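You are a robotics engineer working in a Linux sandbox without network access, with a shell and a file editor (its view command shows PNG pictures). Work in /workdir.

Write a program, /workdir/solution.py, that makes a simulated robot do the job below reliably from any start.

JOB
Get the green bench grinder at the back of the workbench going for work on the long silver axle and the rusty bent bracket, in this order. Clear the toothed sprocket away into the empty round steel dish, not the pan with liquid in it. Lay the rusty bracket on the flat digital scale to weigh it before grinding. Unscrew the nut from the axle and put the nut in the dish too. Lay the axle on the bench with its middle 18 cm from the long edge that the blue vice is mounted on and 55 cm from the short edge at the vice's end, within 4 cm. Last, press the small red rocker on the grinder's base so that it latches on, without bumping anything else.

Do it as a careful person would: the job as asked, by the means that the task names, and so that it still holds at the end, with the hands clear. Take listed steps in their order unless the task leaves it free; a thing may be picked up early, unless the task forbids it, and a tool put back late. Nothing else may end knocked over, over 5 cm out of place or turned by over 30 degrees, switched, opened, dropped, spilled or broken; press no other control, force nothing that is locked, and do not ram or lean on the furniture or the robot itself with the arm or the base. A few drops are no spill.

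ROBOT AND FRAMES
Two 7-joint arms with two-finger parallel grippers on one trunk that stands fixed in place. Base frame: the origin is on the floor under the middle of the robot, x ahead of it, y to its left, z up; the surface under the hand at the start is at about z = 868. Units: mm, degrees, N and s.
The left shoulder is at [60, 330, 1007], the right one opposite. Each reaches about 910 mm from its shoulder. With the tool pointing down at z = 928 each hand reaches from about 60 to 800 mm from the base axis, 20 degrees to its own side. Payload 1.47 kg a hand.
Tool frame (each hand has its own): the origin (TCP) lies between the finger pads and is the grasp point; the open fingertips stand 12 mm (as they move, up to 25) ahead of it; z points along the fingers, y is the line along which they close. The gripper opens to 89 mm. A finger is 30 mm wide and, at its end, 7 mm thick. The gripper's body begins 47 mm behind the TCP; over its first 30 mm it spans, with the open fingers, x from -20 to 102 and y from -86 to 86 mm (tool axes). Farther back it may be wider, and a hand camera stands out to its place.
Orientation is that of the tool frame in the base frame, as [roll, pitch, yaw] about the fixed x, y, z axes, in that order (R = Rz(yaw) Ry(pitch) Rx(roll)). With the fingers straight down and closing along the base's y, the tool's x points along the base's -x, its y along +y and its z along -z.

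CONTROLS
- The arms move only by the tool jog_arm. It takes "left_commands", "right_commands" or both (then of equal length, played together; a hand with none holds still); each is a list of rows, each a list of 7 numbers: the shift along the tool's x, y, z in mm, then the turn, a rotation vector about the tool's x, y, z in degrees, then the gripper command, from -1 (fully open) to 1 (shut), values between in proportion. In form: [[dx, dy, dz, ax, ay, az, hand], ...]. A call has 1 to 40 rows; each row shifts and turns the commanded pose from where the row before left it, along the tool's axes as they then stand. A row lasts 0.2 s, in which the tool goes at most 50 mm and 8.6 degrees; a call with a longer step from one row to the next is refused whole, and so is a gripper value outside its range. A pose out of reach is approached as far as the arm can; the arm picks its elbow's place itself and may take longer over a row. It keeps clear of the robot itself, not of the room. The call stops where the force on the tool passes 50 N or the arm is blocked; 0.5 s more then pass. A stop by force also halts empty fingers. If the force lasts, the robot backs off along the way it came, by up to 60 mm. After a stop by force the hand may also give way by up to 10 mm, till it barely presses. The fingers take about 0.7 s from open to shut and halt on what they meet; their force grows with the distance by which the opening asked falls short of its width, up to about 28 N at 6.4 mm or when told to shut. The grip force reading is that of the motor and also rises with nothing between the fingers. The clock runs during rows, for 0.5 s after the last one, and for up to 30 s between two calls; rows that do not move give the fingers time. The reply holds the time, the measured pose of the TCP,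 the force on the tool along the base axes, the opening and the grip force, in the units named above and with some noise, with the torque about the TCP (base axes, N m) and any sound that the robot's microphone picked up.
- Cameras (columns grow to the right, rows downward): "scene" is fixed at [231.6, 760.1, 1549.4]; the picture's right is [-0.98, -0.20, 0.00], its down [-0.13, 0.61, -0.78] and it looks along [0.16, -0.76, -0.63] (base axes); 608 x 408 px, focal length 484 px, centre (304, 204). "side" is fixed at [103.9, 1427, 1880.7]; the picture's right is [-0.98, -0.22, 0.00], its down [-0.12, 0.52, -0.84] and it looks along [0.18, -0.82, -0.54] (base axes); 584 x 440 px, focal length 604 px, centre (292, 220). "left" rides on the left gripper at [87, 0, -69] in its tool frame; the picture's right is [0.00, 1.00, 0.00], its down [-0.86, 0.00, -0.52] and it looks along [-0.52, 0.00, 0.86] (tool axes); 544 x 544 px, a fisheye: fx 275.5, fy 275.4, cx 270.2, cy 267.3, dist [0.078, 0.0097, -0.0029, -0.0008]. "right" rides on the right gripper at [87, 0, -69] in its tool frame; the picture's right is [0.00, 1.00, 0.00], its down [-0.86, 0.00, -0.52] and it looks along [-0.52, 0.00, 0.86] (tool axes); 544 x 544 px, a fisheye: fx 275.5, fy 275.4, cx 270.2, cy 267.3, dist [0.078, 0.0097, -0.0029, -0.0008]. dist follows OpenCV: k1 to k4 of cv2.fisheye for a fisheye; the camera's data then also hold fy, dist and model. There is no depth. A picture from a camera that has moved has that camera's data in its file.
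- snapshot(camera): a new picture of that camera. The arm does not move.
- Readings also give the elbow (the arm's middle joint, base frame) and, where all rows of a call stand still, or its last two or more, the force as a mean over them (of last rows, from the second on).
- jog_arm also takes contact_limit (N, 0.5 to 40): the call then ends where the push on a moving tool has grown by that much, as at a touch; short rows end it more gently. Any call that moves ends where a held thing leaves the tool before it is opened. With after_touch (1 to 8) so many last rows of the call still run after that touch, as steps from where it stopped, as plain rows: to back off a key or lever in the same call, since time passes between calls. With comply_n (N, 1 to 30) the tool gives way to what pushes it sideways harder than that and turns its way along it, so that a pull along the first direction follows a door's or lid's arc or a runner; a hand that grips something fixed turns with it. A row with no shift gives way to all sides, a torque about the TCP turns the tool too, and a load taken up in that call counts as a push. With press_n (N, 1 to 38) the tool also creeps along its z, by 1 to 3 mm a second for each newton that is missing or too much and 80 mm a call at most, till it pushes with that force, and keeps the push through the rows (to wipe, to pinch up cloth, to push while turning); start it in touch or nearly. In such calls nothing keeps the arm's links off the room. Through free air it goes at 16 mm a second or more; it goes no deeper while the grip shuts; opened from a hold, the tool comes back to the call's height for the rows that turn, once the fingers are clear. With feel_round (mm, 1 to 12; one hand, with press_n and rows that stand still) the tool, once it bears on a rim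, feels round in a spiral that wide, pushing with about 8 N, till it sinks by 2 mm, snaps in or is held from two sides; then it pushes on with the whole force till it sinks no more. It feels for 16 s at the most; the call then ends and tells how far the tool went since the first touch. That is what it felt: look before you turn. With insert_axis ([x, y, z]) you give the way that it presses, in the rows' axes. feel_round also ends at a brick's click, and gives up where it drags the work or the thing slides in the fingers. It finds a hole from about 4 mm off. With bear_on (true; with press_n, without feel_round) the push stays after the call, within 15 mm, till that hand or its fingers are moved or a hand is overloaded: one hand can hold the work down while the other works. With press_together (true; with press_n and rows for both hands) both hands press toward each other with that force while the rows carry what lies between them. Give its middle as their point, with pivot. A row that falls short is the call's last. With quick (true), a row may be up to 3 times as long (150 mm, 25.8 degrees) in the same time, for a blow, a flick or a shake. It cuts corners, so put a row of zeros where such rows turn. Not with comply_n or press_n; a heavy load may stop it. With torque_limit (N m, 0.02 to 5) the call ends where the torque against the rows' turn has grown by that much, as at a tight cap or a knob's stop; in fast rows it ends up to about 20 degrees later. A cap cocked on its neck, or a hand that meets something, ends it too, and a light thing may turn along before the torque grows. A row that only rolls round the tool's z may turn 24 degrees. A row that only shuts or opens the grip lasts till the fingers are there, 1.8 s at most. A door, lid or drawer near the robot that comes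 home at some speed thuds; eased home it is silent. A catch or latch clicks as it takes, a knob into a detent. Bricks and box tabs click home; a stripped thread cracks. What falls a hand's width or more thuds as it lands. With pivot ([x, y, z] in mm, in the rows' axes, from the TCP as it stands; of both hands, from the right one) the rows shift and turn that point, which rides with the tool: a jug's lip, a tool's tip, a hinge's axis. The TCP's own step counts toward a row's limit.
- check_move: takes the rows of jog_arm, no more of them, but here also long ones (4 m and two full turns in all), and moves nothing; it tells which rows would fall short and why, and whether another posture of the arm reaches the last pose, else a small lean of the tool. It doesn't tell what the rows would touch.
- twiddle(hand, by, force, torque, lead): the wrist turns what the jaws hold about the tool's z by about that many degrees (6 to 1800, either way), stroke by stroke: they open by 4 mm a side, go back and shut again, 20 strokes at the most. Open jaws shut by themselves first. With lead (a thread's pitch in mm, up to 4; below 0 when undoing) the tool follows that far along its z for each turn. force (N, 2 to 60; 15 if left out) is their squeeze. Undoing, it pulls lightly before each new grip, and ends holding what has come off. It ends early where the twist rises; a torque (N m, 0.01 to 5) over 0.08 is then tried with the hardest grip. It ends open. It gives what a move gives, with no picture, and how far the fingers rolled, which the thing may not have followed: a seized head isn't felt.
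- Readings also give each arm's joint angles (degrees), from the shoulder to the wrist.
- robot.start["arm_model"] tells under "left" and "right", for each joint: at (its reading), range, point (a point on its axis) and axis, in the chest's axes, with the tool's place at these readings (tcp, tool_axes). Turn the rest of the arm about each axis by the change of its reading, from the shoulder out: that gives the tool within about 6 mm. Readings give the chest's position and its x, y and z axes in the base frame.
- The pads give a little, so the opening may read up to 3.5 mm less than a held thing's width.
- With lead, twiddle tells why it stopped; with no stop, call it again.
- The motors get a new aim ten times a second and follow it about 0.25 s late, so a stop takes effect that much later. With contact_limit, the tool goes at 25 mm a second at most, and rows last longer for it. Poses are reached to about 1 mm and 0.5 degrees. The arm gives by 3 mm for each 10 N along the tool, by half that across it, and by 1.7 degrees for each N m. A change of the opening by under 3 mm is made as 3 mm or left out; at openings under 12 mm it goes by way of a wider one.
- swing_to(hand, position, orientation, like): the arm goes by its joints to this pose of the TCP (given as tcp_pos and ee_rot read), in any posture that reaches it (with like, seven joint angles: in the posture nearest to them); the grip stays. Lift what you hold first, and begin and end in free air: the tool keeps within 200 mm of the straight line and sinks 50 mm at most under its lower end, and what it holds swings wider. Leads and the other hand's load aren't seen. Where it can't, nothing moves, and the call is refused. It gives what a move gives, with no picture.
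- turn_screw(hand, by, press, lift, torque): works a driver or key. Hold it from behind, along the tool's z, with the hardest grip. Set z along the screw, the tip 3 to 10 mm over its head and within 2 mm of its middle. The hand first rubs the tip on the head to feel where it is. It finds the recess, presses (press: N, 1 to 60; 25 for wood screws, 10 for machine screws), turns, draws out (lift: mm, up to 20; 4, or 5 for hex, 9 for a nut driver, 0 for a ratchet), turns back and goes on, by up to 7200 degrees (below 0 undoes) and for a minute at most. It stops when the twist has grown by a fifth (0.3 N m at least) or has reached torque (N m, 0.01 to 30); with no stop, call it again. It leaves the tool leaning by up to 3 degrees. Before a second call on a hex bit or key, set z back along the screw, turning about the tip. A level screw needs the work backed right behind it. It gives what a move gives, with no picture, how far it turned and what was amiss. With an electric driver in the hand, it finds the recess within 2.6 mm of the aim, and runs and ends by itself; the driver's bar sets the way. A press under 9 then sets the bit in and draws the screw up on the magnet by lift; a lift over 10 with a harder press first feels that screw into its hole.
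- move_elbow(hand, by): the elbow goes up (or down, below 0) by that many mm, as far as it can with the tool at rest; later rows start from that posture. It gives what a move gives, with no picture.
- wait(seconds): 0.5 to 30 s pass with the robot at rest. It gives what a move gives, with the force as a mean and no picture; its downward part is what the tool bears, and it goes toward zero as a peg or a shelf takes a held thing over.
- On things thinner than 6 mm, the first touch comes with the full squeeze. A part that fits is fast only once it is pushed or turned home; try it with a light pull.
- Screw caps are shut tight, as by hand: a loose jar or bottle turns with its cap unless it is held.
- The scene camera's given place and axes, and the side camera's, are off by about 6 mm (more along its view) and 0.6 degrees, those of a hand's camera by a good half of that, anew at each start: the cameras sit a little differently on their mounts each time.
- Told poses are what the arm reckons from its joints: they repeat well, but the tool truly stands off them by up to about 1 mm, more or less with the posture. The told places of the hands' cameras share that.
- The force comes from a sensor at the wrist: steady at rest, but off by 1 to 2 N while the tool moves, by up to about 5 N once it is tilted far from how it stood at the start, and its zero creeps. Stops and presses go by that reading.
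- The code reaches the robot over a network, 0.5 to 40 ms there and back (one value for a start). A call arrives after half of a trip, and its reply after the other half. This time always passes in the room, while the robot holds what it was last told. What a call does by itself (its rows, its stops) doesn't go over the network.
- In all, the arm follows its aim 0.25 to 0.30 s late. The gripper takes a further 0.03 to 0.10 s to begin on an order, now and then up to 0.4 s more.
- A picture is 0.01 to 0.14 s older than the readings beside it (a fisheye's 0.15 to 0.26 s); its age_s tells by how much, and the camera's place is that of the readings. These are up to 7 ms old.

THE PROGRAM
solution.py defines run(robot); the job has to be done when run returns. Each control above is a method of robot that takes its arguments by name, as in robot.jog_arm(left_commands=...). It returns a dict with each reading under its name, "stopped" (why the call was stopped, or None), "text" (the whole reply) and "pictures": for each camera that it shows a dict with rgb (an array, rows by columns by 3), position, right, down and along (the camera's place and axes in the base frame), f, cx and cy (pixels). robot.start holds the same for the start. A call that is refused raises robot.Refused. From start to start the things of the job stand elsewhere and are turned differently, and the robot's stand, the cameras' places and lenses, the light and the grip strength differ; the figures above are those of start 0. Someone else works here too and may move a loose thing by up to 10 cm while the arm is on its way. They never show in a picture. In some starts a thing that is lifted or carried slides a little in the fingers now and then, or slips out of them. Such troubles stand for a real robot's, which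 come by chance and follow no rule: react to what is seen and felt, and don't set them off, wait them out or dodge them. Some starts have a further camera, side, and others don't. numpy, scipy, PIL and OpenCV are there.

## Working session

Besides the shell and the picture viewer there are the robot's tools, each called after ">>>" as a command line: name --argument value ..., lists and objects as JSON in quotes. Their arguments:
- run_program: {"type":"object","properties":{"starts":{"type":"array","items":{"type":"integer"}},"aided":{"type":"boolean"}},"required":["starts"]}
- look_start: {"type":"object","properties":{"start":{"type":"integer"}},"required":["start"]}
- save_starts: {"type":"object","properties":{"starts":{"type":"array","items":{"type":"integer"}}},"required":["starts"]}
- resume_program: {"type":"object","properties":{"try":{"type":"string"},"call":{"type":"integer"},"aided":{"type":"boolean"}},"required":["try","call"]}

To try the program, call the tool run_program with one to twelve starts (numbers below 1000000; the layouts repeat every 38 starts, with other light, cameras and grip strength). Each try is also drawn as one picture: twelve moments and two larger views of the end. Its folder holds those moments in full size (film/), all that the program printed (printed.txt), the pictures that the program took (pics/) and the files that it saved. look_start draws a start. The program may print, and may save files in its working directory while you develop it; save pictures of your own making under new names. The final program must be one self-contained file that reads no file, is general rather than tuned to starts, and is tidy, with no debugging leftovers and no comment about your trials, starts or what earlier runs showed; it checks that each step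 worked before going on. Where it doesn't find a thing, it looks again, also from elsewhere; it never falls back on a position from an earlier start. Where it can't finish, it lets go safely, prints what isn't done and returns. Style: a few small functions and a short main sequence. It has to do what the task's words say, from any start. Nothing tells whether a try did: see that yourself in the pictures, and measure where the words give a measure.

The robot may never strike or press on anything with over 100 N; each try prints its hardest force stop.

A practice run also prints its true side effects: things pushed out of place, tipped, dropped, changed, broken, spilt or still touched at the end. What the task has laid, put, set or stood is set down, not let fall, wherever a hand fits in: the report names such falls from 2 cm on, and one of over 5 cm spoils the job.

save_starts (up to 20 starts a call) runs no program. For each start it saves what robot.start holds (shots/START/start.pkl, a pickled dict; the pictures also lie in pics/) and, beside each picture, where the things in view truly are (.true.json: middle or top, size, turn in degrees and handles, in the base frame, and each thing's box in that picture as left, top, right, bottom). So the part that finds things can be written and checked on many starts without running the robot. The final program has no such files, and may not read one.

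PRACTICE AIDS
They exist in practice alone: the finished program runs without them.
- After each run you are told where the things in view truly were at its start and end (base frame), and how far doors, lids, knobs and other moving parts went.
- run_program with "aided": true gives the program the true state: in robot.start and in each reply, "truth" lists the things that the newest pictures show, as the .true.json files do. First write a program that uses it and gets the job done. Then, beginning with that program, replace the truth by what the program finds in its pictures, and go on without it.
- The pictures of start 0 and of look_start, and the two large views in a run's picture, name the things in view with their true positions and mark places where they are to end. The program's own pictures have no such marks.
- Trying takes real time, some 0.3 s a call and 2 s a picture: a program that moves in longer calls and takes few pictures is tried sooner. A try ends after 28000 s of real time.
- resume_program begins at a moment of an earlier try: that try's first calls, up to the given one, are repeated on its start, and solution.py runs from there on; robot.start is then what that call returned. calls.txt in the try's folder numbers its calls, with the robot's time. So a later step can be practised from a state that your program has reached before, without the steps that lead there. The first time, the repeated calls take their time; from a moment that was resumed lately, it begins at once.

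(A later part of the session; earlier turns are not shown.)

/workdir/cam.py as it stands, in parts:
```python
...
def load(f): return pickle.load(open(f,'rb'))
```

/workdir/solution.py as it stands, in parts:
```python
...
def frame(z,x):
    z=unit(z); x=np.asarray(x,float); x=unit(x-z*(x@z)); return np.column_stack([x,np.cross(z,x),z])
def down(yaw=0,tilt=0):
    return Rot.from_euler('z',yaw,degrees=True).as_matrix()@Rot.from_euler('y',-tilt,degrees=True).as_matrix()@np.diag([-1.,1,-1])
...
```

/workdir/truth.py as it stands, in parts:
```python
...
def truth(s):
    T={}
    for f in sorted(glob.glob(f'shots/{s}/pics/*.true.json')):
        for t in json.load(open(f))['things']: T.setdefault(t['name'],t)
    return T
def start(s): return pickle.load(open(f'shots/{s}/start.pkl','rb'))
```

View /workdir/v/a.png

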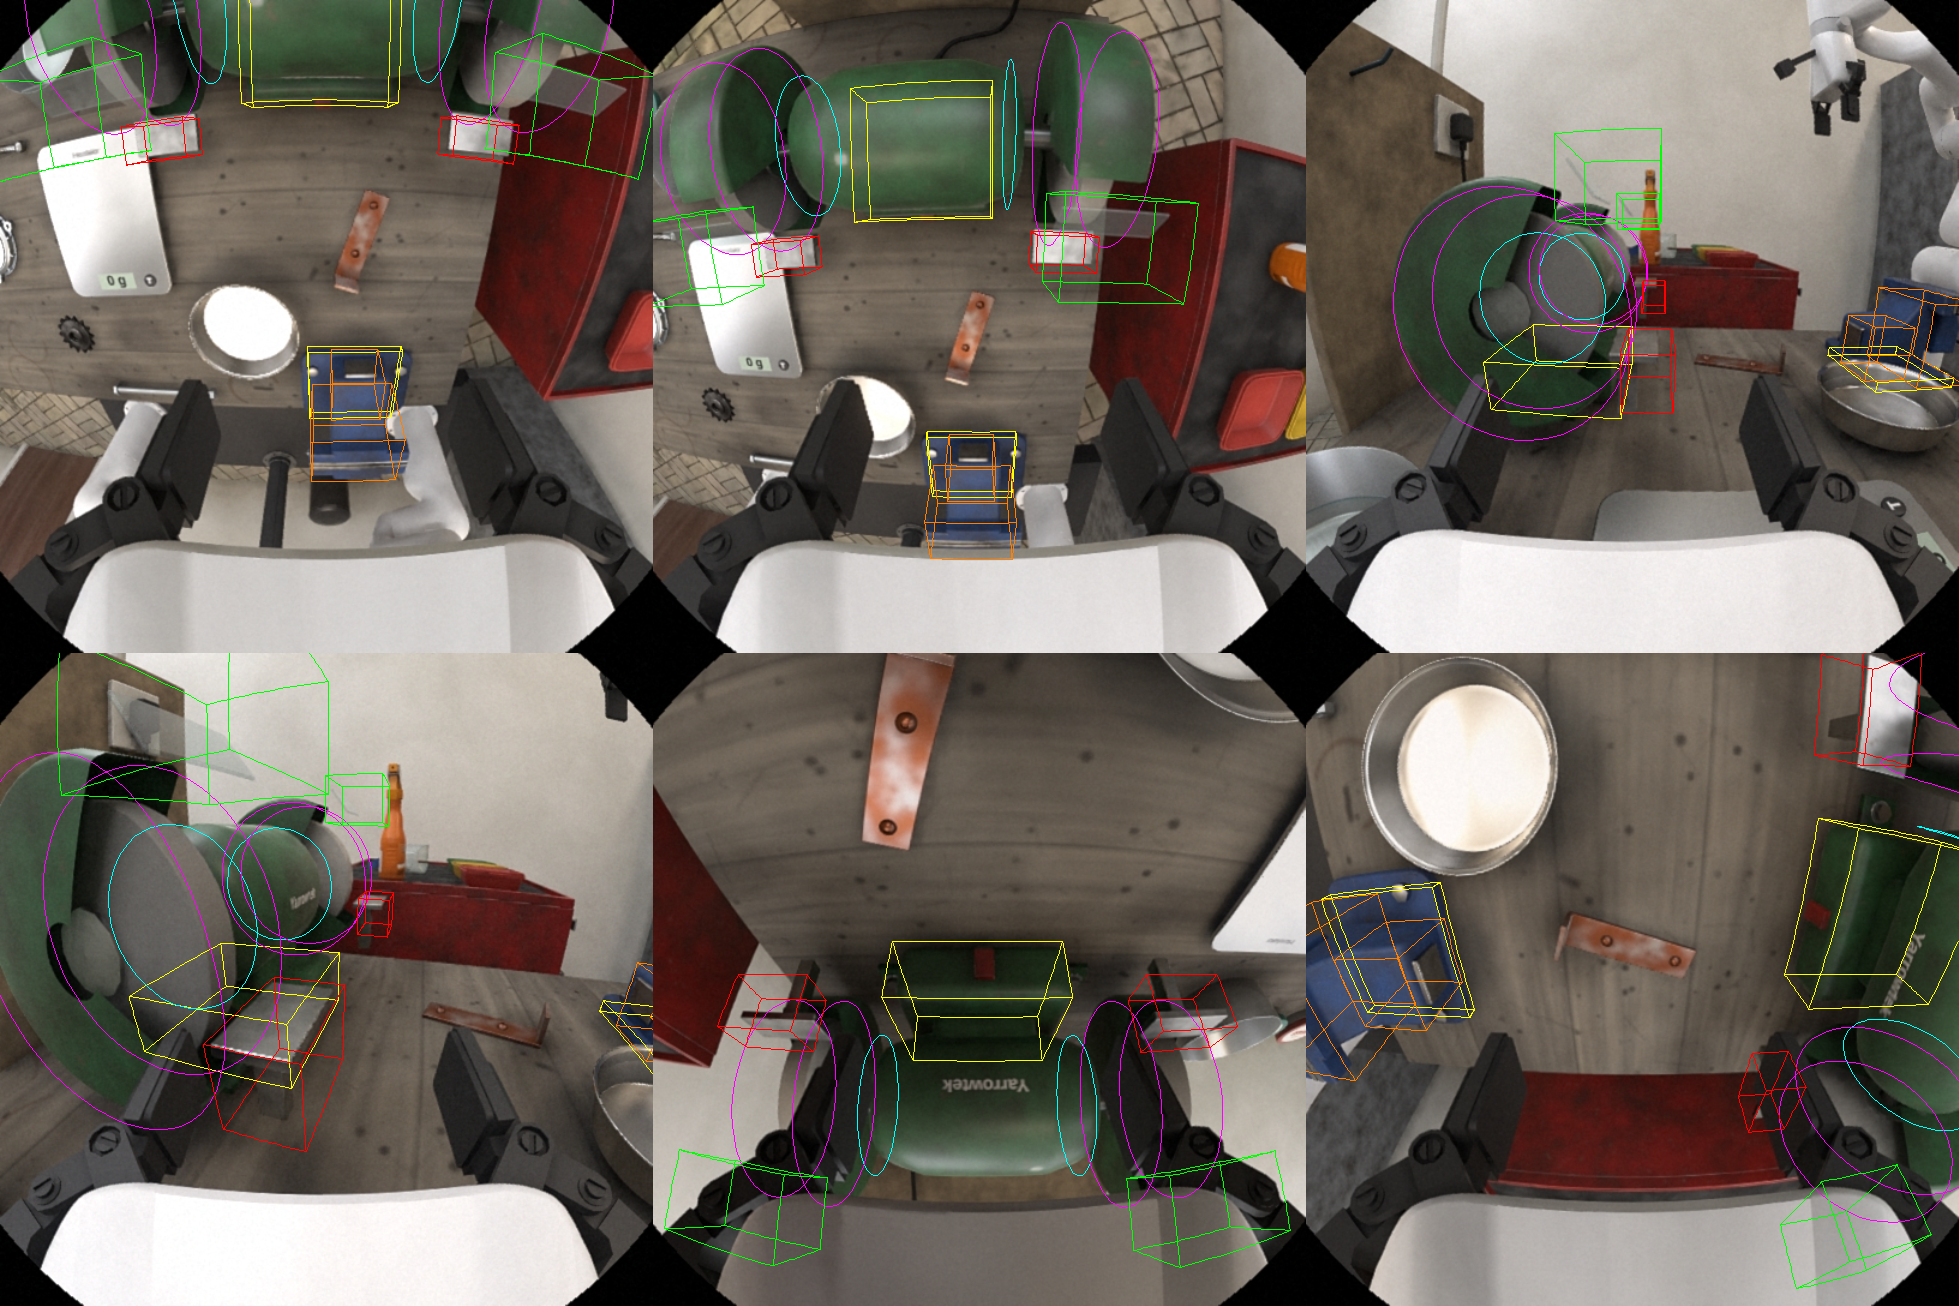

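```bash
cd /workdir; mkdir -p src; cat > src/a_head.py <<'E'
"""Tidy the bench, take the nut off the axle and switch the grinder on.

Poses are 4 x 4 matrices in the base frame (mm). A thing's pose has its origin on the surface under it.
"""
import itertools

import cv2
import numpy as np
from numpy.linalg import inv, norm
from scipy.optimize import least_squares
from scipy.spatial.transform import Rotation

BENCH = 868.0
UP = np.array([0.0, 0.0, 1.0])
FULL_OPEN = 88.8
SHOULDER = {"left": np.array([60.0, 330.0, 1007.0]), "right": np.array([60.0, -330.0, 1007.0])}

# Room that each thing takes, as boxes (x0, x1, y0, y1, z0, z1) in its own frame; for round things x is the radius.
BULK = {
    "sprocket": [(-37, 37, -1, 1, 0, 10)],
    "dish": [(64, 72, -1, 1, 0, 14), (67, 76, -1, 1, 14, 42)],
    "bracket": [(-59, 58, -15, 15, 0, 4), (54, 58, -15, 15, 0, 35)],
    "axle": [(-99, 99, -6, 6, 3, 16), (-99, -90, -11, 11, 0, 19), (87, 99, -11, 11, 0, 19)],
    "nut": [(-11, 11, -1, 1, 0, 10)],
    "scale": [(-110, 110, -85, 85, 0, 18)],
    "vice": [(-140, 0, -76, 76, 0, 22), (-80, -4, -38, 38, 0, 80), (-230, -75, -68, 68, 0, 124)],
    "grinder": [(6, 155, -76, 76, 0, 58), (13, 150, -112, 112, 0, 193)]
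    + [(x0, x1, y - w, y + w, z0, z1) for y in (-139, 139)
       for x0, x1, w, z0, z1 in ((-11, 170, 30, 32, 218), (-37, 0, 32, 60, 105), (-3, 40, 50, 185, 235))],
    "bench": [(60, 900, -600, -95, 0, 400)],
}
ROUND = ("sprocket", "dish", "nut")


class Trouble(Exception):
    """A step that could not be done."""


# ---------------------------------------------------------------- geometry

def unit(v):
    return np.asarray(v, float) / norm(v)


def shift(x=0.0, y=0.0, z=0.0):
    T = np.eye(4)
    T[:3, 3] = x, y, z
    return T


def turn(axes, *degrees):
    T = np.eye(4)
    T[:3, :3] = Rotation.from_euler(axes, degrees, degrees=True).as_matrix().reshape(3, 3)
    return T


def pose(p, z, x):
    """The pose at p with its z axis along z and its x axis as near to x as can be."""
    z = unit(z)
    y = unit(np.cross(z, x))
    T = shift(*p)
    T[:3, :3] = np.column_stack([np.cross(y, z), y, z])
    return T


def carry(T, points):
    return np.asarray(points, float) @ T[:3, :3].T + T[:3, 3]


def gap(A, B):
    return norm(A[:3, 3] - B[:3, 3])


def angle(A, B):
    return np.degrees(Rotation.from_matrix(A[:3, :3].T @ B[:3, :3]).magnitude())


def yaw_of(T):
    return np.degrees(np.arctan2(T[1, 0], T[0, 0]))


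def box_points(boxes, pitch):
    """Points on the faces of boxes."""
    out = []
    for box in boxes:
        lo, hi = np.array(box[0::2], float), np.array(box[1::2], float)
        axes = [np.linspace(a, b, int(np.ceil(abs(b - a) / pitch)) + 1) for a, b in zip(lo, hi)]
        grid = np.stack(np.meshgrid(*axes), -1).reshape(-1, 3)
        out.append(grid[((grid == lo) | (grid == hi)).any(1)])
    return np.vstack(out)


def circle(radius, x=0.0, y=0.0, n=48):
    t = np.linspace(0, 2 * np.pi, n + 1)
    return np.column_stack([x + radius * np.cos(t), y + radius * np.sin(t)])


def thing_points(name):
    if name in ROUND:
        return np.vstack([np.insert(circle(b[1], n=16), 2, z, 1) for b in BULK[name] for z in b[4:]])
    return box_points(BULK[name], 12)


# ---------------------------------------------------------------- the hand's shape, reach and clearance

def tip(opening):
    """How far the fingertips stand ahead of the TCP."""
    return float(np.interp(opening, [0, 22, 45, 56, 67, 78, 89], [24.6, 25.4, 23.7, 22, 19.5, 16.3, 12.3]))


def hand_boxes(opening):
    """Fingers with their links, and the gripper's body."""
    y, z, link = opening / 2, tip(opening), 56 + 0.36 * opening
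    finger = [(-15, 15, y, y + 6, z - 13, z), (-15, 15, y, y + 13, z - 50, z - 13),
              (-14, 14, y, y + 26, -50, z - 50), (-14, 14, y, link, -85, -35 - 0.16 * opening)]
    fingers = [(a, b, s * c, s * d, e, f) for a, b, c, d, e, f in finger for s in (-1, 1)]
    return fingers, [(-24, 35, -53, 53, -80, -45), (-37, 38, -53, 53, -200, -80)]


def hand_points(opening):
    fingers, body = hand_boxes(opening)
    fittings = [(-58, -37, -18, 18, -119, -81), (73, 111, -15, 15, -102, -65), (38, 73, -6, 6, -128, -98)]
    wrist = [np.insert(circle(r, n=20), 2, z, 1) for r, z in ((75, -215), (115, -250))]
    return np.vstack([box_points(fingers[:4], 8), box_points(fingers[4:] + body + fittings, 18)] + wrist)


def clearance(poses, points, things):
    """The least distance from the tool's points, at any of these poses, to these things."""
    cloud = np.vstack([carry(T, points) for T in poses])
    least = 100.0
    for name, T in things.items():
        local = carry(inv(T), cloud)
        if name in ROUND:
            local = np.column_stack([np.hypot(local[:, 0], local[:, 1]), 0 * local[:, 0], local[:, 2]])
        first, last = local.min(0), local.max(0)
        for box in BULK[name]:
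            lo, hi = np.array(box[0::2]), np.array(box[1::2])
            if np.maximum(lo - last, first - hi).max() < least:
                outside = np.maximum(np.maximum(lo - local, local - hi), 0)
                least = min(least, np.sqrt((outside ** 2).sum(1).min()))
    return least


def unrolled(side, p, z):
    """The tool's pose at p, pointing along z, with the last joint about midway."""
    out = unit(unit((p - SHOULDER[side])[:2]) + unit((p - 247 * z - SHOULDER[side])[:2]))
    out = np.append(out, 0)
    return pose(p, z, out + (out @ z) / (1 - z[2]) * (UP - z))


def roll_of(side, T):
    return yaw_of(inv(unrolled(side, T[:3, 3], T[:3, 2])) @ T)


def reaches(side, T):
    arm = T[:3, 3] - 247 * T[:3, 2] - SHOULDER[side]
    along = arm @ T[:3, 2]
    stretch = np.hypot(along, norm(arm - along * T[:3, 2]) - 76)
    return 190 < stretch < 636 and abs(roll_of(side, T)) < 171


def between(side, A, B, pace=40.0):
    """Poses from A to B in steps of one row; the roll never passes through the last joint's stop."""
    rolls = roll_of(side, A), roll_of(side, B)
    n = int(max(gap(A, B) / pace, angle(A, B) / 7, abs(rolls[1] - rolls[0]) / 7)) + 1
    while True:
        mix = [((1 - t) * A + t * B, (1 - t) * rolls[0] + t * rolls[1]) for t in np.linspace(0, 1, n + 1)]
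        path = [unrolled(side, M[:3, 3], unit(M[:3, 2])) @ turn("z", roll) for M, roll in mix]
        if max(map(angle, path, path[1:])) < 8.4:
            return path[1:]
        n += 1


E
cat > src/b_hand.py <<'E'
# ---------------------------------------------------------------- one arm

class Hand:
    def __init__(self, robot, side, readings):
        self.robot, self.side, self.readings = robot, side, readings
        self.aim = self.measured()
        self.asked = FULL_OPEN
        self.mount = np.zeros(6)
        self.load = np.zeros((0, 3))

    def read(self, key):
        return self.readings[f"{self.side}_{key}"]

    def measured(self):
        return shift(*self.read("tcp_pos")) @ turn("xyz", *self.read("ee_rot"))

    def here(self):
        """The commanded pose, which falls back to the measured one where the arm did not follow."""
        now = self.measured()
        if gap(now, self.aim) > 2.5 or angle(now, self.aim) > 1.5:
            self.aim = now
        return self.aim

    def call(self, control, **arguments):
        reply = getattr(self.robot, control)(**arguments)
        self.readings.update(reply)
        return reply

    def jog(self, rows, **options):
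        command = float(np.clip(1 - 2 * self.asked / FULL_OPEN, -1, 1))
        rows = [[*map(float, row), command] for row in rows]
        return self.call("jog_arm", **{f"{self.side}_commands": rows}, **options)

    def follow(self, path, **options):
        """Go through the poses; False if the call was stopped on the way."""
        for i in range(0, len(path), 40):
            part = [self.here()] + path[i:i + 40]
            steps = [inv(A) @ B for A, B in zip(part, part[1:])]
            rows = [[*S[:3, 3], *Rotation.from_matrix(S[:3, :3]).as_rotvec(degrees=True)] for S in steps]
            stopped = self.jog(rows, **options)["stopped"]
            self.aim = self.measured() if stopped else part[-1]
            if stopped:
                return False
        return True

    def go(self, T, pace=25.0, **options):
        return self.follow(between(self.side, self.here(), T, pace), **options)

    def feel(self, T, force=3.5):
        """Go straight toward T, gently; True if something was touched on the way."""
        return not self.go(T, 5.0, contact_limit=force)

    def grip(self, opening):
        self.asked = opening
        self.jog([[0] * 6])

    def holds(self, narrowest, widest):
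        return narrowest < self.read("width") < widest and self.read("grasp_force") > 8

    def points(self):
        return np.vstack([hand_points(self.read("width")), self.load])

    def travel(self, T, things):
        """Go to T through free air, higher up and nearer the shoulder where the straight way is tight."""
        points, best = self.points(), None
        for rise, pull in ((0, 0), (40, 0), (30, 60), (80, 40), (80, 120), (140, 120), (160, 220)):
            stops = [self.here(), T]
            if rise:
                floor = min(S[2, 3] for S in stops) + rise
                stops[1:1] = [self.drawn_in(S, floor, pull) for S in stops]
            path = [P for A, B in zip(stops, stops[1:]) for P in between(self.side, A, B, 30.0)]
            room = min(clearance(path, points, things), 30) - 20 * (not all(reaches(self.side, P) for P in path))
            if best is None or room > best[0] + 3:
                best = room, path
            if room >= 27:
                break
        return self.follow(best[1]) and gap(self.measured(), T) < 6

    def drawn_in(self, T, height, pull):
        arm = (T[:3, 3] - SHOULDER[self.side])[:2]
        return shift(*unit(arm) * -np.clip(norm(arm) - 380, 0, pull), max(height - T[2, 3], 0)) @ T

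    def look(self):
        picture = self.call("snapshot", camera=self.side)["pictures"][self.side]
        return View(picture, self.measured(), self.read("width"), self.load, self.mount)


E
cat > src/c_view.py <<'E'
class View:
    def __init__(self, picture, tool, opening, load, mount):
        self.picture, self.tool, self.opening, self.load, self.mount = picture, tool, opening, load, mount


E
cat > src/d_job.py <<'E'
# ---------------------------------------------------------------- grips and resting places

TOP_DOWN = turn("x", 180)
HOVER = 105.0


def grips(name):
    """Ways to take a thing: (tool pose in its frame, opening before, width when held, cost)."""
    if name == "sprocket":
        return [(turn("z", 90 + (k + 0.5) * 360 / 14) @ shift(z=tip(72) + 0.7) @ TOP_DOWN, opening, 72, cost)
                for k in range(14) for opening, cost in ((FULL_OPEN, 0), (81, 4))]
    if name == "axle":
        return [(shift(x, 0, tip(12) + 1) @ TOP_DOWN @ turn("z", 180), opening, 12, abs(x) / 4 + (45 - opening) / 5)
                for x in (0, 15, -15) for opening in (45, 26)]
    if name == "nut":
        return [(turn("z", 60 * k) @ shift(z=tip(19) + 0.7) @ TOP_DOWN, 34, 19, 0) for k in range(6)]
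    out = []
    for lean, flip in itertools.product((0, 12, -12, 22, -22, 32, -32), (0, 180)):
        hand = turn("y", lean) @ TOP_DOWN @ turn("z", flip) @ shift(z=-14)
        height = 18 + 15 * abs(np.sin(np.radians(lean)))
        out += [(shift(56, aside, height) @ turn("z", 90) @ hand, opening, 4, abs(lean) / 8 + abs(aside) / 3 + cost)
                for aside in (0, 8, -8) for opening, cost in ((34, 0), (18, 3))]
        out.append((shift(54, 0, height - 2) @ hand, 50, 30, 8 + abs(lean) / 8))
    return out


def ways_out(T, height=HOVER):
    """Straight lines up from a pose at the work: plumb, and back along the fingers."""
    ways = [UP] + ([-T[:3, 2]] if T[2, 2] > -0.99 else [])
    return [[shift(*way * h / way[2]) @ T for h in (0, 12, 25, 45, 70, height)] for way in ways]


def best_way(side, T, points, things, enough=12.0):
    """(clearance, hover pose) of the freest way to a pose at the work; no clearance where it is out of reach."""
    if not reaches(side, T) or carry(T, points[points[:, 2] < -40])[:, 2].min() < BENCH + 12:
        return -1.0, None
    ways = [way for way in ways_out(T) if reaches(side, way[-1])]
    return max([(min(clearance(way, points, things), enough), way[-1]) for way in ways] or [(-1.0, None)],
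               key=lambda option: option[0])


def leaned(side, T, degrees):
    """T tipped about the fingertips, so that the fingers point further out from the shoulder."""
    tips = shift(*carry(T, [0, 0, 16]))
    out = turn("z", np.degrees(np.arctan2(*(T[:3, 3] - SHOULDER[side])[1::-1])))
    return tips @ out @ turn("y", -degrees) @ inv(out) @ inv(tips) @ T


class Job:
    def __init__(self, robot):
        readings = dict(robot.start)
        self.left, self.right = (Hand(robot, side, readings) for side in ("left", "right"))
        self.robot, self.things, self.holding = robot, {}, {}

    def others(self, *names):
        return {name: T for name, T in self.things.items() if name not in names}

    def park(self, hand):
        y = np.sign(SHOULDER[hand.side][1])
        T = pose([330, 250 * y + 110, 1170], -UP, [1, 0, 0])
        if gap(hand.here(), T) > 20:
            hand.travel(T, self.things)

    def make_way(self, hand):
        self.park(self.right if hand is self.left else self.left)

    def berths(self, name):
        """Where a thing may be set down: (its pose, lean of the hand, cost)."""
        yaws = [turn("z", a) for a in range(0, 360, 20)]
        if name == "bracket":
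            return [(self.things["scale"] @ shift(x, 0, 18) @ yaw, 0, (18 - x) / 4) for x in (18, 0) for yaw in yaws]
        if name == "axle":
            return [(self.things["bench"] @ shift(180 + x, 550 + y) @ turn("z", a - 90), 0,
                     np.hypot(x, y) / 6 + abs(a) / 15)
                    for x, y in [(0, 0), *circle(24, n=8)[1:]] for a in (0, 20, -20, 45, -45, 70, -70, 90, -90)]
        dish = self.things["dish"] @ shift(z=1.5)
        if name == "sprocket":
            return [(dish @ yaw @ shift(aside), lean, lean / 3 + (aside == 0) * 4)
                    for lean in (0, 8, 16) for aside in (13, -13, 0) for yaw in yaws]
        return [(dish @ yaw @ shift(aside), lean, lean / 5)
                for lean in (0, 12, 24) for aside in (45, -45, 38, -38) for yaw in yaws]

    def plan_berth(self, side, name, grip, opening, berths):
        """The best (score, tool pose, hover pose) to set down a thing that is held with this grip."""
        points = np.vstack([hand_points(opening), carry(inv(grip), thing_points(name))])
        things = self.others(name, "scale" if name == "bracket" else None)
        best = -np.inf, None, None
        for rest, lean, cost in sorted(berths, key=lambda berth: berth[2]):
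            if name != "bracket":
                rest = rest @ turn("z", -yaw_of(grip)) if name in ROUND else rest
            T = leaned(side, rest @ grip, lean)
            cost += abs(roll_of(side, T)) / 90
            if 12 - cost > best[0]:
                room, hover = best_way(side, T, points, things)
                if room > 1.5 and room - cost > best[0]:
                    best = room - cost, T, hover
        return best

    def plan_grip(self, name, hands):
        """The best (hand, grip, opening, width, hover) to take a thing so that it can also be set down."""
        options = []
        for (grip, opening, width, cost), hand in itertools.product(grips(name), hands):
            T = self.things[name] @ grip
            room, hover = best_way(hand.side, T, hand_points(opening), self.others(name))
            if room > 1.5:
                far = norm((T[:3, 3] - SHOULDER[hand.side])[:2])
                options.append((room - cost - abs(roll_of(hand.side, T)) / 90 - far / 200, hand, grip, opening, width, hover))
        best, known = (-np.inf, None), {}
        for score, hand, grip, opening, width, hover in sorted(options, key=lambda option: -option[0]):
            if score + 12 > best[0]:
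                key = hand.side, (grip[2:].round(1) if name in ROUND else grip[:3, :3].round(1)).tobytes()
                if key not in known:
                    known[key] = self.plan_berth(hand.side, name, grip, width + 10, self.berths(name))[0]
                total = score + max(known[key], -40)
                if total > best[0]:
                    best = total, (hand, grip, opening, width, hover)
        if best[1] is None:
            raise Trouble(f"no hand fits round the {name}")
        return best[1]

    def take(self, name, hands):
        """Pick a thing up; returns the hand and its pose in the thing's frame."""
        for _ in range(7):
            hand, grip, opening, width, hover = self.plan_grip(name, hands)
            planned = self.things[name]
            self.make_way(hand)
            hand.grip(opening)
            hand.travel(hover, self.things)
            self.update(hand, name)
            if gap(self.things[name], planned) > 5 or angle(self.things[name], planned) > 5:
                continue
            T = self.things[name] @ grip
            if name == "sprocket":
                hand.feel(shift(z=-9) @ T)
                landed = shift(z=tip(opening) * -1 + tip(width) + 0.7) @ hand.here()
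                fits = abs(landed[2, 3] - T[2, 3]) < 3
                hand.go(landed)
            else:
                fits = not hand.feel(T) or gap(hand.here(), T) < 3
            if fits:
                hand.grip(0)
            if fits and hand.holds(width - 3.5, width + 4):
                hand.load = carry(inv(grip), thing_points(name))
                del self.things[name]
                hand.go(shift(z=8) @ hand.here(), 8.0)
                hand.go(hover, 20.0)
                if hand.holds(width - 3.5, width + 4):
                    return hand, grip, width
                hand.load = hand.load[:0]
            hand.grip(opening)
            hand.go(hover)
            self.update(hand, name)
        raise Trouble(f"the {name} could not be picked up")

    def set_down(self, hand, name, grip, width, onto):
        for _ in range(5):
            _, T, hover = self.plan_berth(hand.side, name, grip, width + 10, self.berths(name))
            if T is None:
                raise Trouble(f"no room for the {name}")
            planned = self.things[onto]
            self.make_way(hand)
            hand.travel(hover, self.things)
            if not hand.holds(width - 3.5, width + 4):
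                raise Trouble("slipped")
            self.update(hand, onto)
            if gap(self.things[onto], planned) < 4:
                break
        T = shift(*(self.things[onto] - planned)[:3, 3]) @ T
        hand.feel(shift(z=14) @ T) or hand.feel(shift(z=-10) @ T)
        print("set down", name, "dz", hand.here()[2, 3] - T[2, 3])
        hand.grip(width + 10)
        self.things[name] = T @ inv(grip)
        hand.load = hand.load[:0]
        hand.go(hover)
        hand.grip(FULL_OPEN)
        self.update(hand, name)

    def unscrew(self, grip):
        left, right = self.left, self.right
        axle = shift(430, 110, BENCH + 135) @ turn("zy", -90, 0) @ turn("y", -35)
        left.travel(axle @ grip, self.things)

        def at_nut(advance):
            return left.here() @ inv(grip) @ pose([92.5 + advance + 14, 0, 9.5], [-1, 0, 0], [0, 1, 0])

        right.grip(48)
        right.travel(at_nut(60), self.things)
        right.look()
        right.feel(at_nut(0))
        for k in range(7):
            reply = right.call("twiddle", hand="right", by=-720, force=20, lead=-1.5)
            print(reply["text"][-120:])
            if right.holds(15, 24):
                break
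            right.go(at_nut(3 * (k + 1)))
        right.asked = 0
        right.feel(right.here() @ shift(z=-40))
        nut = shift(z=tip(19) + 0.7) @ TOP_DOWN
        right.load = carry(inv(nut), thing_points("nut"))
        return nut

    def plan_press(self, things):
        best = -np.inf, None, None
        points = hand_points(0)
        for lean, aside in itertools.product((22, 26, 30, 33), (0, -12, -25, 12, 25, -40, 40)):
            T = self.things["grinder"] @ shift(-5, 0, 20) @ turn("z", aside) @ turn("y", -lean)
            T = T @ turn("y", 180) @ shift(15, 0, -tip(0))
            room, hover = best_way("right", T, points, things, 10.5)
            score = room - abs(aside) / 20 - abs(lean - 26) / 10
            if room > 4 and score > best[0]:
                best = score, T, hover
        return best

    def press(self):
        hand = self.right
        self.make_way(hand)
        score, T, hover = self.plan_press(self.things)
        print("press", score)
        if T is None:
            raise Trouble("no room at the rocker")
        hand.grip(0)
        hand.travel(hover, self.things)
        hand.look()
        hand.feel(T)
        hand.look()
        for k in range(12):
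            hand.go(shift(1) @ hand.here())
            print(hand.read("tcp_pos"), hand.read("wrist_force"), hand.readings["text"].split("chest axes")[1][60:])
            if norm(hand.read("wrist_force")) > 20:
                break
        hand.go(T)
        hand.look()
        hand.go(hover)
        hand.look()
        self.park(hand)
        print(hand.readings["text"])

    def survey(self):
        views = []
        for hand, y in ((self.right, -1), (self.left, 1)):
            self.make_way(hand)
            for p, z, x in (([400, 70 + 300 * y, 1150], [0.45, 0, -1], [1, 0, 0]),
                            ([560, 30 + 100 * y, 1150], [0.45, 0, -1], [1, 0, 0]),
                            ([420, 20 + 120 * y, 1130], -UP, [0.2, -y, 0])):
                hand.travel(pose(p, z, x), {})
                views.append(hand.look())
        self.first(views)


def run(robot):
    job = Job(robot)
    job.survey()
    hands = [job.left, job.right]
    for name, onto in (("sprocket", "dish"), ("bracket", "scale")):
        hand, grip, width = job.take(name, hands)
        job.set_down(hand, name, grip, width, onto)
    hand, grip, width = job.take("axle", [job.left])
    nut = job.unscrew(grip)
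    job.set_down(job.right, "nut", nut, 19, "dish")
    job.set_down(job.left, "axle", grip, 12, "bench")
    job.press()
E
cat > src/z_truth.py <<'E'


# ---- development only
import pickle, time
NAMES = {"sprocket": "greasy drive sprocket", "dish": "steel parts dish", "bracket": "rusty exhaust hanger",
         "axle": "front wheel axle", "nut": "axle nut", "scale": "kitchen scale"}
TRUE = {}
def true_pose(TRUE, name):
    if name in NAMES:
        t = TRUE[NAMES[name]]
        yaw = t["yaw"] + {"scale": 90, "axle": -90}.get(name, 0)
        return shift(*t["centre"][:2], t["foot_top_z"][0]) @ turn("z", yaw)
    w = TRUE["workbench"]["top"]
    return shift(w[0] - 600, w[1] - 547.5, 868) @ shift(*{"bench": (240, -340), "grinder": (691.5, -120), "vice": (378, -170)}[name])
def _first(self, views):
    for n in ("bench", "grinder", "vice", "scale", "dish", "sprocket", "bracket", "axle"):
        self.things[n] = true_pose(TRUE, n)
def _update(self, hand, name):
    hand.look()
    for n in list(self.things) + [name]:
        self.things[n] = true_pose(TRUE, n)
Job.first, Job.update = _first, _update
E
cat > src/z_log.py <<'E'


# ---- development only
import pickle, time
SEEN, SHOTS = {}, []
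_call, _look, _run = Hand.call, Hand.look, run
def call(self, control, **a):
    r = _call(self, control, **a)
    for t in r.get("truth") or []:
        old = SEEN.get(t["name"])
        if old and "centre" in t and control == "snapshot" and norm(np.subtract(old["centre"], t["centre"])) > 3:
            print("   truth:", t["name"], old["centre"], "->", t["centre"], t.get("yaw"), t.get("tilt"))
        SEEN[t["name"]] = t
        if "TRUE" in globals(): TRUE[t["name"]] = t
    if control != "snapshot":
        extra = r["text"].split("chest axes")[-1].split("\n", 1)[1:]
        print(f"{r['time']:6.1f} {self.side[0]} {control[:3]}", self.read("tcp_pos"), "w", self.read("width"), "F", self.read("wrist_force"),
              "J", [int(j) for j in self.read("joint angles")], "el", int(self.read("elbow")[2]), (r["stopped"] or "")[:110], *[e.replace("\n", " | ")[:150] for e in extra], flush=True)
    return r
def look(self):
    v = _look(self)
    import inspect
    why = [f.function for f in inspect.stack()[1:5]]
    SHOTS.append(dict(side=self.side, picture={k: x for k, x in v.picture.items() if k != "rgb"}, png=cv2.imencode(".png", v.picture["rgb"])[1], tool=v.tool, opening=self.read("width"), load=self.load.copy(), mount=self.mount.copy(), truth=dict(SEEN), why=why, time=self.readings["time"]))
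    print("   look", len(SHOTS) - 1, self.side, why[:3])
    return v
Hand.call, Hand.look = call, look
def run(robot):
    for t in robot.start.get("truth") or []:
        SEEN[t["name"]] = t
        if "TRUE" in globals(): TRUE[t["name"]] = t
    t0 = time.time()
    try:
        _run(robot)
    finally:
        pickle.dump(dict(start=robot.start, shots=SHOTS), open("shots.pkl", "wb"))
        print("real time", time.time() - t0, "cpu", time.process_time())
E
cat src/a_head.py src/b_hand.py src/c_view.py src/d_job.py src/z_truth.py src/z_log.py > solution.py
cat > plan_test.py <<'E'
import sys,time; from truth import *
import solution as S
class R: pass
for s in range(38):
    r=R(); r.start=start(s); j=S.Job(r); T={**truth(s)}
    if 'kitchen scale' not in T:
        w=T['workbench']['top']; T['kitchen scale']=dict(centre=[w[0]-20,w[1]-377,877],yaw=-90,foot_top_z=[868,886])
    for n in ("bench","grinder","vice","scale","dish","sprocket","bracket","axle"): j.things[n]=S.true_pose(T,n)
    out=[s]; t=time.time()
    for name in('sprocket','bracket','axle'):
        try:
            h,g,o,w,hov=j.plan_grip(name,[j.left,j.right] if name!='axle' else [j.left])
            room=S.best_way(h.side,j.things[name]@g,S.hand_points(o),j.others(name))[0]
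            sc,P,_=j.plan_berth(h.side,name,g,w+10,j.berths(name))
            out.append(f"{name[:3]} {h.side[0]} o{o:.0f} w{w} lean{np.degrees(np.arccos(-g[2,2])):.0f} room{room:.0f} berth{sc:.0f}"+(f" lean{np.degrees(np.arccos(-P[2,2])):.0f}" if P is not None else ''))
            if P is not None: j.things[name]=P@S.inv(g)
        except S.Trouble as e: out.append(str(e))
    out.append('press %.1f'%j.plan_press(j.things)[0])
    print(*out,'%.1fs'%(time.time()-t),sep=' | ')
E
python3 plan_test.py
```

```text
0 | spr l o89 w72 lean0 room12 berth5 lean0 | bra l o34 w4 lean0 room12 berth12 lean0 | axl l o45 w12 lean0 room12 berth11 lean0 | press 10.5 | 3.0s
1 | spr l o89 w72 lean0 room12 berth-3 lean16 | bra r o34 w4 lean22 room12 berth7 lean22 | axl l o45 w12 lean0 room12 berth11 lean0 | press 10.1 | 1.5s
2 | spr l o89 w72 lean0 room12 berth5 lean0 | bra r o50 w30 lean22 room12 berth12 lean22 | axl l o45 w12 lean0 room12 berth11 lean0 | press 10.5 | 1.6s
3 | spr l o89 w72 lean0 room12 berth5 lean0 | bra l o34 w4 lean12 room12 berth12 lean12 | axl l o45 w12 lean0 room12 berth11 lean0 | press 10.5 | 2.4s
4 | spr r o89 w72 lean0 room12 berth5 lean0 | bra l o34 w4 lean0 room12 berth12 lean0 | axl l o45 w12 lean0 room12 berth11 lean0 | press 10.5 | 2.9s
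5 | spr l o89 w72 lean0 room12 berth5 lean0 | no hand fits round the bracket | axl l o45 w12 lean0 room12 berth11 lean0 | press 4.5 | 2.5s
6 | spr l o89 w72 lean0 room12 berth5 lean0 | bra l o34 w4 lean22 room12 berth11 lean22 | axl l o45 w12 lean0 room12 berth11 lean0 | press 10.1 | 2.4s
7 | spr l o89 w72 lean0 room12 berth5 lean0 | bra r o50 w30 lean32 room12 berth10 lean32 | axl l o45 w12 lean0 room12 berth11 lean0 | press 10.5 | 2.6s
8 | spr r o89 w72 lean0 room12 berth5 lean0 | bra l o34 w4 lean0 room12 berth12 lean0 | axl l o45 w12 lean0 room12 berth11 lean0 | press -inf | 3.6s
9 | spr l o89 w72 lean0 room12 berth5 lean0 | bra l o34 w4 lean0 room12 berth12 lean0 | axl l o45 w12 lean0 room12 berth11 lean0 | press 10.5 | 2.7s
10 | spr l o89 w72 lean0 room12 berth5 lean0 | bra l o18 w4 lean12 room4 berth12 lean12 | axl l o45 w12 lean0 room12 berth11 lean0 | press 10.5 | 2.8s
11 | spr l o89 w72 lean0 room12 berth5 lean0 | bra r o34 w4 lean12 room12 berth11 lean12 | axl l o45 w12 lean0 room12 berth11 lean0 | press 10.5 | 2.6s
12 | spr l o89 w72 lean0 room12 berth5 lean0 | bra r o34 w4 lean32 room12 berth12 lean32 | axl l o45 w12 lean0 room12 berth11 lean0 | press 10.5 | 2.0s
13 | spr l o89 w72 lean0 room12 berth5 lean0 | bra l o34 w4 lean12 room12 berth12 lean12 | axl l o45 w12 lean0 room12 berth11 lean0 | press 10.5 | 2.7s
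14 | spr l o89 w72 lean0 room12 berth5 lean0 | bra r o34 w4 lean22 room12 berth12 lean22 | axl l o45 w12 lean0 room12 berth11 lean0 | press 10.1 | 3.0s
15 | spr l o89 w72 lean0 room12 berth5 lean0 | no hand fits round the bracket | axl l o45 w12 lean0 room12 berth11 lean0 | press 10.1 | 3.1s
16 | spr l o89 w72 lean0 room12 berth5 lean0 | bra l o34 w4 lean0 room11 berth12 lean0 | axl l o45 w12 lean0 room12 berth11 lean0 | press 10.5 | 2.6s
17 | spr l o89 w72 lean0 room12 berth5 lean0 | bra r o34 w4 lean32 room12 berth12 lean32 | axl l o45 w12 lean0 room12 berth11 lean0 | press 10.1 | 1.8s
18 | spr l o89 w72 lean0 room12 berth5 lean0 | bra r o18 w4 lean32 room12 berth12 lean32 | axl l o45 w12 lean0 room12 berth11 lean0 | press 10.5 | 2.2s
19 | spr l o89 w72 lean0 room12 berth5 lean0 | bra r o34 w4 lean32 room9 berth12 lean32 | axl l o45 w12 lean0 room12 berth11 lean0 | press 10.5 | 2.0s
20 | spr l o89 w72 lean0 room12 berth5 lean0 | bra l o34 w4 lean0 room12 berth12 lean0 | axl l o45 w12 lean0 room12 berth11 lean0 | press 10.5 | 3.7s
21 | spr l o89 w72 lean0 room12 berth5 lean0 | bra r o34 w4 lean22 room12 berth12 lean22 | axl l o45 w12 lean0 room12 berth11 lean0 | press 10.1 | 2.6s
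22 | spr l o89 w72 lean0 room12 berth5 lean0 | bra r o34 w4 lean12 room12 berth12 lean12 | axl l o45 w12 lean0 room12 berth11 lean0 | press 10.1 | 2.5s
23 | no hand fits round the sprocket | bra l o34 w4 lean0 room12 berth12 lean0 | axl l o45 w12 lean0 room12 berth11 lean0 | press 10.5 | 1.5s
24 | spr l o89 w72 lean0 room12 berth5 lean0 | bra r o34 w4 lean22 room12 berth12 lean22 | axl l o45 w12 lean0 room12 berth11 lean0 | press 10.5 | 2.6s
25 | spr l o89 w72 lean0 room12 berth5 lean0 | bra r o18 w4 lean22 room10 berth11 lean22 | axl l o45 w12 lean0 room12 berth11 lean0 | press 10.5 | 2.0s
26 | spr l o89 w72 lean0 room12 berth5 lean0 | bra l o34 w4 lean0 room12 berth12 lean0 | axl l o45 w12 lean0 room12 berth11 lean0 | press 10.5 | 2.7s
27 | spr l o89 w72 lean0 room12 berth5 lean0 | bra l o34 w4 lean0 room12 berth12 lean0 | axl l o45 w12 lean0 room12 berth11 lean0 | press 10.5 | 2.4s
28 | spr l o89 w72 lean0 room12 berth5 lean0 | bra r o34 w4 lean32 room12 berth12 lean32 | axl l o45 w12 lean0 room12 berth11 lean0 | press 10.5 | 2.0s
29 | spr l o89 w72 lean0 room12 berth1 lean16 | bra r o34 w4 lean32 room12 berth12 lean32 | axl l o45 w12 lean0 room12 berth11 lean0 | press 8.8 | 1.3s
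30 | spr l o89 w72 lean0 room12 berth5 lean0 | bra r o34 w4 lean12 room12 berth12 lean12 | axl l o45 w12 lean0 room12 berth11 lean0 | press 10.1 | 2.4s
31 | spr l o89 w72 lean0 room12 berth5 lean0 | bra r o34 w4 lean0 room12 berth11 lean0 | axl l o45 w12 lean0 room12 berth11 lean0 | press 10.5 | 2.7s
32 | spr l o89 w72 lean0 room12 berth5 lean0 | bra l o34 w4 lean12 room11 berth12 lean12 | axl l o45 w12 lean0 room12 berth11 lean0 | press 10.5 | 2.0s
33 | spr l o89 w72 lean0 room12 berth5 leannan | bra l o34 w4 lean0 room12 berth12 lean0 | axl l o45 w12 lean0 room12 berth11 lean0 | press 10.1 | 2.7s
34 | spr l o89 w72 lean0 room12 berth5 lean0 | bra l o34 w4 lean0 room12 berth12 lean0 | axl l o45 w12 lean0 room12 berth11 lean0 | press 10.1 | 2.8s
35 | spr l o89 w72 lean0 room12 berth5 lean0 | bra r o34 w4 lean12 room12 berth12 lean12 | axl l o45 w12 lean0 room12 berth11 lean0 | press 10.1 | 3.2s
36 | spr l o89 w72 lean0 room12 berth5 lean0 | bra r o34 w4 lean22 room12 berth10 lean22 | axl l o45 w12 lean0 room12 berth11 lean0 | press 10.1 | 2.2s
37 | spr l o89 w72 lean0 room12 berth5 lean0 | bra r o34 w4 lean22 room6 berth11 lean22 | axl l o45 w12 lean0 room12 berth11 lean0 | press 10.5 | 3.0s/workdir/plan_test.py:15: RuntimeWarning: invalid value encountered in arccos
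  out.append(f"{name[:3]} {h.side[0]} o{o:.0f} w{w} lean{np.degrees(np.arccos(-g[2,2])):.0f} room{room:.0f} berth{sc:.0f}"+(f" lean{np.degrees(np.arccos(-P[2,2])):.0f}" if P is not None else ''))
```

```bash
cd /workdir; python3 - <<'E'
import re
a=open('src/a_head.py').read()
i=a.index('def reaches(')
a=a[:i]+'''def reaches(side, T):
    arm = T[:3, 3] - 247 * T[:3, 2] - SHOULDER[side]
    along = arm @ T[:3, 2]
    stretch = np.hypot(along, norm(arm - along * T[:3, 2]) - 76)
    return 165 < stretch < 636 and (stretch < 560 or abs(roll_of(side, T)) < 171)


def strain(side, T):
    """A cost for postures near the last joint's stop."""
    roll = abs(roll_of(side, T))
    return roll / 90 + max(roll - 160, 0) / 5


def straight(A, B, pace):
    """Poses on the shortest way from A to B, a row apart."""
    swing = Rotation.from_matrix(A[:3, :3].T @ B[:3, :3]).as_rotvec()
    path = []
    for t in np.linspace(0, 1, int(max(gap(A, B) / pace, angle(A, B) / 7)) + 2)[1:]:
        path.append((1 - t) * A + t * B)
        path[-1][:3, :3] = A[:3, :3] @ Rotation.from_rotvec(t * swing).as_matrix()
    return path


def sweep(side, a, b):
    """Poses a row apart between two stops, each given as place, pointing direction and roll."""
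    for n in itertools.count(int(max(norm(a[:3] - b[:3]) / 30, abs(a[6] - b[6]) / 8)) + 2):
        path = [unrolled(side, s[:3], unit(s[3:6])) @ turn("z", s[6]) for s in np.linspace(a, b, n)]
        if max(map(angle, path, path[1:])) < 8.4:
            return path[1:]


'''
open('src/a_head.py','w').write(a)
b=open('src/b_hand.py').read()
b=b.replace("self.follow(between(self.side, self.here(), T, pace), **options)","self.follow(straight(self.here(), T, pace), **options)")
i=b.index('    def travel('); j=b.index('    def look(')
b=b[:i]+'''    def travel(self, T, things):
        """Go to T through free air, higher up and nearer the shoulder where the straight way is tight."""
        first, last = (np.r_[S[:3, 3], S[:3, 2], roll_of(self.side, S)] for S in (self.here(), T))
        joint = self.read("joint angles")[6] * (1 if self.side == "right" else -1)
        first[6] += 360 * round((joint - first[6]) / 360)
        points, best = self.points(), None
        for rise, pull in ((0, 0), (40, 0), (30, 60), (80, 40), (80, 120), (140, 120), (160, 220)):
            height = min(first[2], last[2]) + rise
            stops = [first, *(self.drawn_in(stop, height, pull) for stop in (first, last) if rise), last]
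            path = [P for a, b in zip(stops, stops[1:]) for P in sweep(self.side, a, b)]
            room = min(clearance(path, points, things), 30) - 20 * (not all(reaches(self.side, P) for P in path))
            if best is None or room > best[0] + 3:
                best = room, path
            if room >= 27:
                break
        return self.follow(best[1]) and gap(self.measured(), T) < 6 and angle(self.measured(), T) < 3

    def drawn_in(self, stop, height, pull):
        arm = (stop[:3] - SHOULDER[self.side])[:2]
        return np.r_[stop[:2] - unit(arm) * np.clip(norm(arm) - 380, 0, pull), max(height, stop[2]), stop[3:]]

'''+b[j:]
open('src/b_hand.py','w').write(b)
d=open('src/d_job.py').read()
d=d.replace("cost += abs(roll_of(side, T)) / 90","cost += strain(side, T)").replace("abs(roll_of(hand.side, T)) / 90","strain(hand.side, T)")
d=d.replace("score = room - abs(aside) / 20","score = room - strain('right', T) - abs(aside) / 20")
open('src/d_job.py','w').write(d)
E
cat src/a_head.py src/b_hand.py src/c_view.py src/d_job.py src/z_truth.py src/z_log.py > solution.py; sed -i 's/for s in range(38)/for s in (map(int,sys.argv[1:]) if sys.argv[1:] else range(38))/' plan_test.py; python3 plan_test.py 5 15 23 29 10 37
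```

```text
5 | spr l o89 w72 lean0 room12 berth5 lean0 | no hand fits round the bracket | axl l o45 w12 lean0 room12 berth11 lean0 | press 2.7 | 2.3s
15 | spr l o89 w72 lean0 room12 berth5 lean0 | bra r o50 w30 lean32 room3 berth10 lean32 | axl l o45 w12 lean0 room12 berth11 lean0 | press 8.3 | 3.3s
23 | spr l o89 w72 lean0 room12 berth5 lean0 | bra l o34 w4 lean0 room12 berth12 lean0 | axl l o45 w12 lean0 room12 berth11 lean0 | press 8.7 | 2.8s
29 | spr l o89 w72 lean0 room12 berth1 lean16 | bra r o34 w4 lean32 room12 berth12 lean32 | axl l o45 w12 lean0 room12 berth11 lean0 | press 7.0 | 1.4s
10 | spr l o89 w72 lean0 room12 berth5 lean0 | bra l o18 w4 lean12 room4 berth12 lean12 | axl l o45 w12 lean0 room12 berth11 lean0 | press 8.8 | 2.7s
37 | spr l o89 w72 lean0 room12 berth5 lean0 | bra r o34 w4 lean22 room6 berth11 lean22 | axl l o45 w12 lean0 room12 berth11 lean0 | press 8.7 | 3.1s
```

>>> run_program --starts '[0]' --aided true

```text
start 0: the program crashed; ended at 98 s after 86 calls; force stops 0; side effects: none; picture: runs/007_start0/film.png
truly, at the start (base frame, mm): greasy drive sprocket middle [393.0, 301.0, 873.0], turned 163.0 degrees; steel parts dish middle [419.0, -12.0, 889.0], turned 173.0 degrees; rusty exhaust hanger middle [539.0, -166.0, 885.0], turned 162.0 degrees; kitchen scale pan top [598.0, 170.0, 886.0], turned -90.0 degrees; front wheel axle middle [280.0, 159.0, 878.0], turned 0.0 degrees; workbench top [600.0, 547.0, 868.0], turned -90.0 degrees; bench grinder switch middle [694.0, -120.0, 896.0], turned to -7.0 degrees (shut -7.0, open 7.0); vice jaw middle [250.0, -170.0, 938.0], slid to 0.0 (shut 0.0, open 80.0); vice screw bar middle [175.0, -170.0, 914.0], turned to 0.0 degrees (shut 0.0, open 200.0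); axle nut middle [280.0, 67.0, 878.0], turned 0.0 degrees; kitchen scale tare button middle [494.0, 115.0, 887.0], slid to -0.0 (shut 0.0, open 2.0); kitchen scale middle [580.0, 170.0, 877.0], turned -90.0 degrees; bench grinder wheels middle [770.0, -120.0, 993.0], turned to 0.0 degrees (shut 0.0, open 180.0)
truly, at the end (base frame, mm): greasy drive sprocket middle [429.0, -22.0, 887.0], turned 133.0 degrees; steel parts dish middle [419.0, -12.0, 889.0], turned 173.0 degrees; rusty exhaust hanger middle [539.0, -166.0, 885.0], turned 162.0 degrees; kitchen scale pan top [598.0, 170.0, 886.0], turned -90.0 degrees; front wheel axle middle [280.0, 159.0, 878.0], turned 0.0 degrees; workbench top [600.0, 547.0, 868.0], turned -90.0 degrees; bench grinder switch middle [694.0, -120.0, 896.0], turned to -7.0 degrees (shut -7.0, open 7.0); vice jaw middle [250.0, -170.0, 938.0], slid to 0.0 (shut 0.0, open 80.0); kitchen scale tare button middle [494.0, 115.0, 887.0], slid to -0.0 (shut 0.0, open 2.0); axle nut middle [280.0, 67.0, 878.0], turned 0.0 degrees; vice screw bar middle [175.0, -170.0, 914.0], turned to 0.0 degrees (shut 0.0, open 200.0); bench grinder wheels middle [770.0, -120.0, 993.0], turned to 0.0 degrees (shut 0.0, open 180.0); kitchen scale middle [580.0, 170.0, 877.0], turned -90.0 degrees
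truly, parts that move: bench grinder switch turns from -7 (shut) to 7 (open) degrees: -7 at the start, -7 to -7 on the way, -7 at the end; vice jaw slides from 0 (shut) to 80 (open) mm: 0 at the start, 0 to 0 on the way, 0 at the end; vice screw bar turns from 0 (shut) to 200 (open) degrees: 0 at the start, 0 to 0 on the way, 0 at the end; kitchen scale tare button slides from 0 (shut) to 2 (open) mm: -0 at the start, -0 to -0 on the way, -0 at the end; bench grinder wheels turns from 0 (shut) to 180 (open) degrees: 0 at the start, 0 to 0 on the way, 0 at the end; degreaser spray bottle trigger turns from 0 (shut) to 20 (open) degrees: -0 at the start, -0 to -0 on the way, -0 at the end
8 l jog [460.0, -94.6, 997.2] w 34.0 F [0.2, -0.1, 0.2] J [17, 25, 37, 83, -16, 76, -26] el 1253 
  82.9 l jog [460.0, -94.6, 997.2] w 0.0 F [0.1, 0.1, 0.3] J [17, 25, 37, 83, -16, 76, -26] el 1253 
  84.1 l jog [460.0, -94.6, 997.2] w 34.0 F [0.2, -0.1, 0.2] J [17, 25, 37, 83, -16, 76, -26] el 1253 
  84.8 l jog [460.0, -94.6, 997.2] w 34.0 F [0.2, -0.2, 0.2] J [17, 25, 37, 83, -16, 76, -26] el 1253 
   look 18 left ['_update', 'take', 'run']
  87.0 l jog [460.0, -94.7, 997.2] w 34.0 F [0.1, -0.1, 0.1] J [17, 25, 37, 83, -16, 76, -26] el 1253 
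  87.8 l jog [460.0, -94.6, 997.2] w 34.0 F [0.1, -0.1, 0.1] J [17, 25, 37, 83, -16, 76, -26] el 1253 
   look 19 left ['_update', 'take', 'run']
  88.5 l jog [460.0, -94.7, 997.2] w 34.0 F [0.1, -0.1, 0.2] J [17, 25, 37, 83, -16, 76, -26] el 1253 
  89.7 l jog [460.0, -94.6, 997.2] w 0.0 F [0.2, -0.1, 0.3] J [17, 25, 37, 83, -16, 76, -26] el 1253 
  90.8 l jog [460.0, -94.7, 997.2] w 34.0 F [0.1, 0.0, 0.1] J [17, 25, 37, 83, -16, 76, -26] el 1253 
  91.5 l jog [460.0, -94.6, 997.2] w 34.0 F [0.2, 0.0, 0.1] J [17, 25, 37, 83, -16, 76, -26] el 1253 
   look 20 left ['_update', 'take', 'run']
  93.7 l jog [460.0, -94.7, 997.2] w 34.0 F [0.2, -0.1, 0.2] J [17, 25, 37, 83, -16, 76, -26] el 1253 
  94.5 l jog [460.0, -94.7, 997.2] w 34.0 F [0.1, 0.0, 0.1] J [17, 25, 37, 83, -16, 76, -26] el 1253 
   look 21 left ['_update', 'take', 'run']
  95.2 l jog [460.0, -94.6, 997.2] w 34.0 F [0.3, 0.0, 0.0] J [17, 25, 37, 83, -16, 76, -26] el 1253 
  96.4 l jog [460.0, -94.6, 997.2] w 0.0 F [0.2, 0.1, 0.2] J [17, 25, 37, 83, -16, 76, -26] el 1253 
  97.5 l jog [460.0, -94.7, 997.2] w 34.0 F [0.1, -0.1, 0.2] J [17, 25, 37, 83, -16, 76, -26] el 1253 
  98.2 l jog [460.0, -94.6, 997.2] w 34.0 F [0.1, -0.1, 0.1] J [17, 25, 37, 83, -16, 76, -26] el 1253 
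   look 22 left ['_update', 'take', 'run']
real time 129.30844974517822 cpu 12.404766799
Traceback (most recent call last):
  File "solution.py", line 595, in run
    _run(robot)
    ~~~~^^^^^^^
  File "solution.py", line 533, in run
    hand, grip, width = job.take(name, hands)
                        ~~~~~~~~^^^^^^^^^^^^^
  File "solution.py", line 431, in take
    raise Trouble(f"the {name} could not be picked up")
<run_path>.Trouble: the bracket could not be picked up
```

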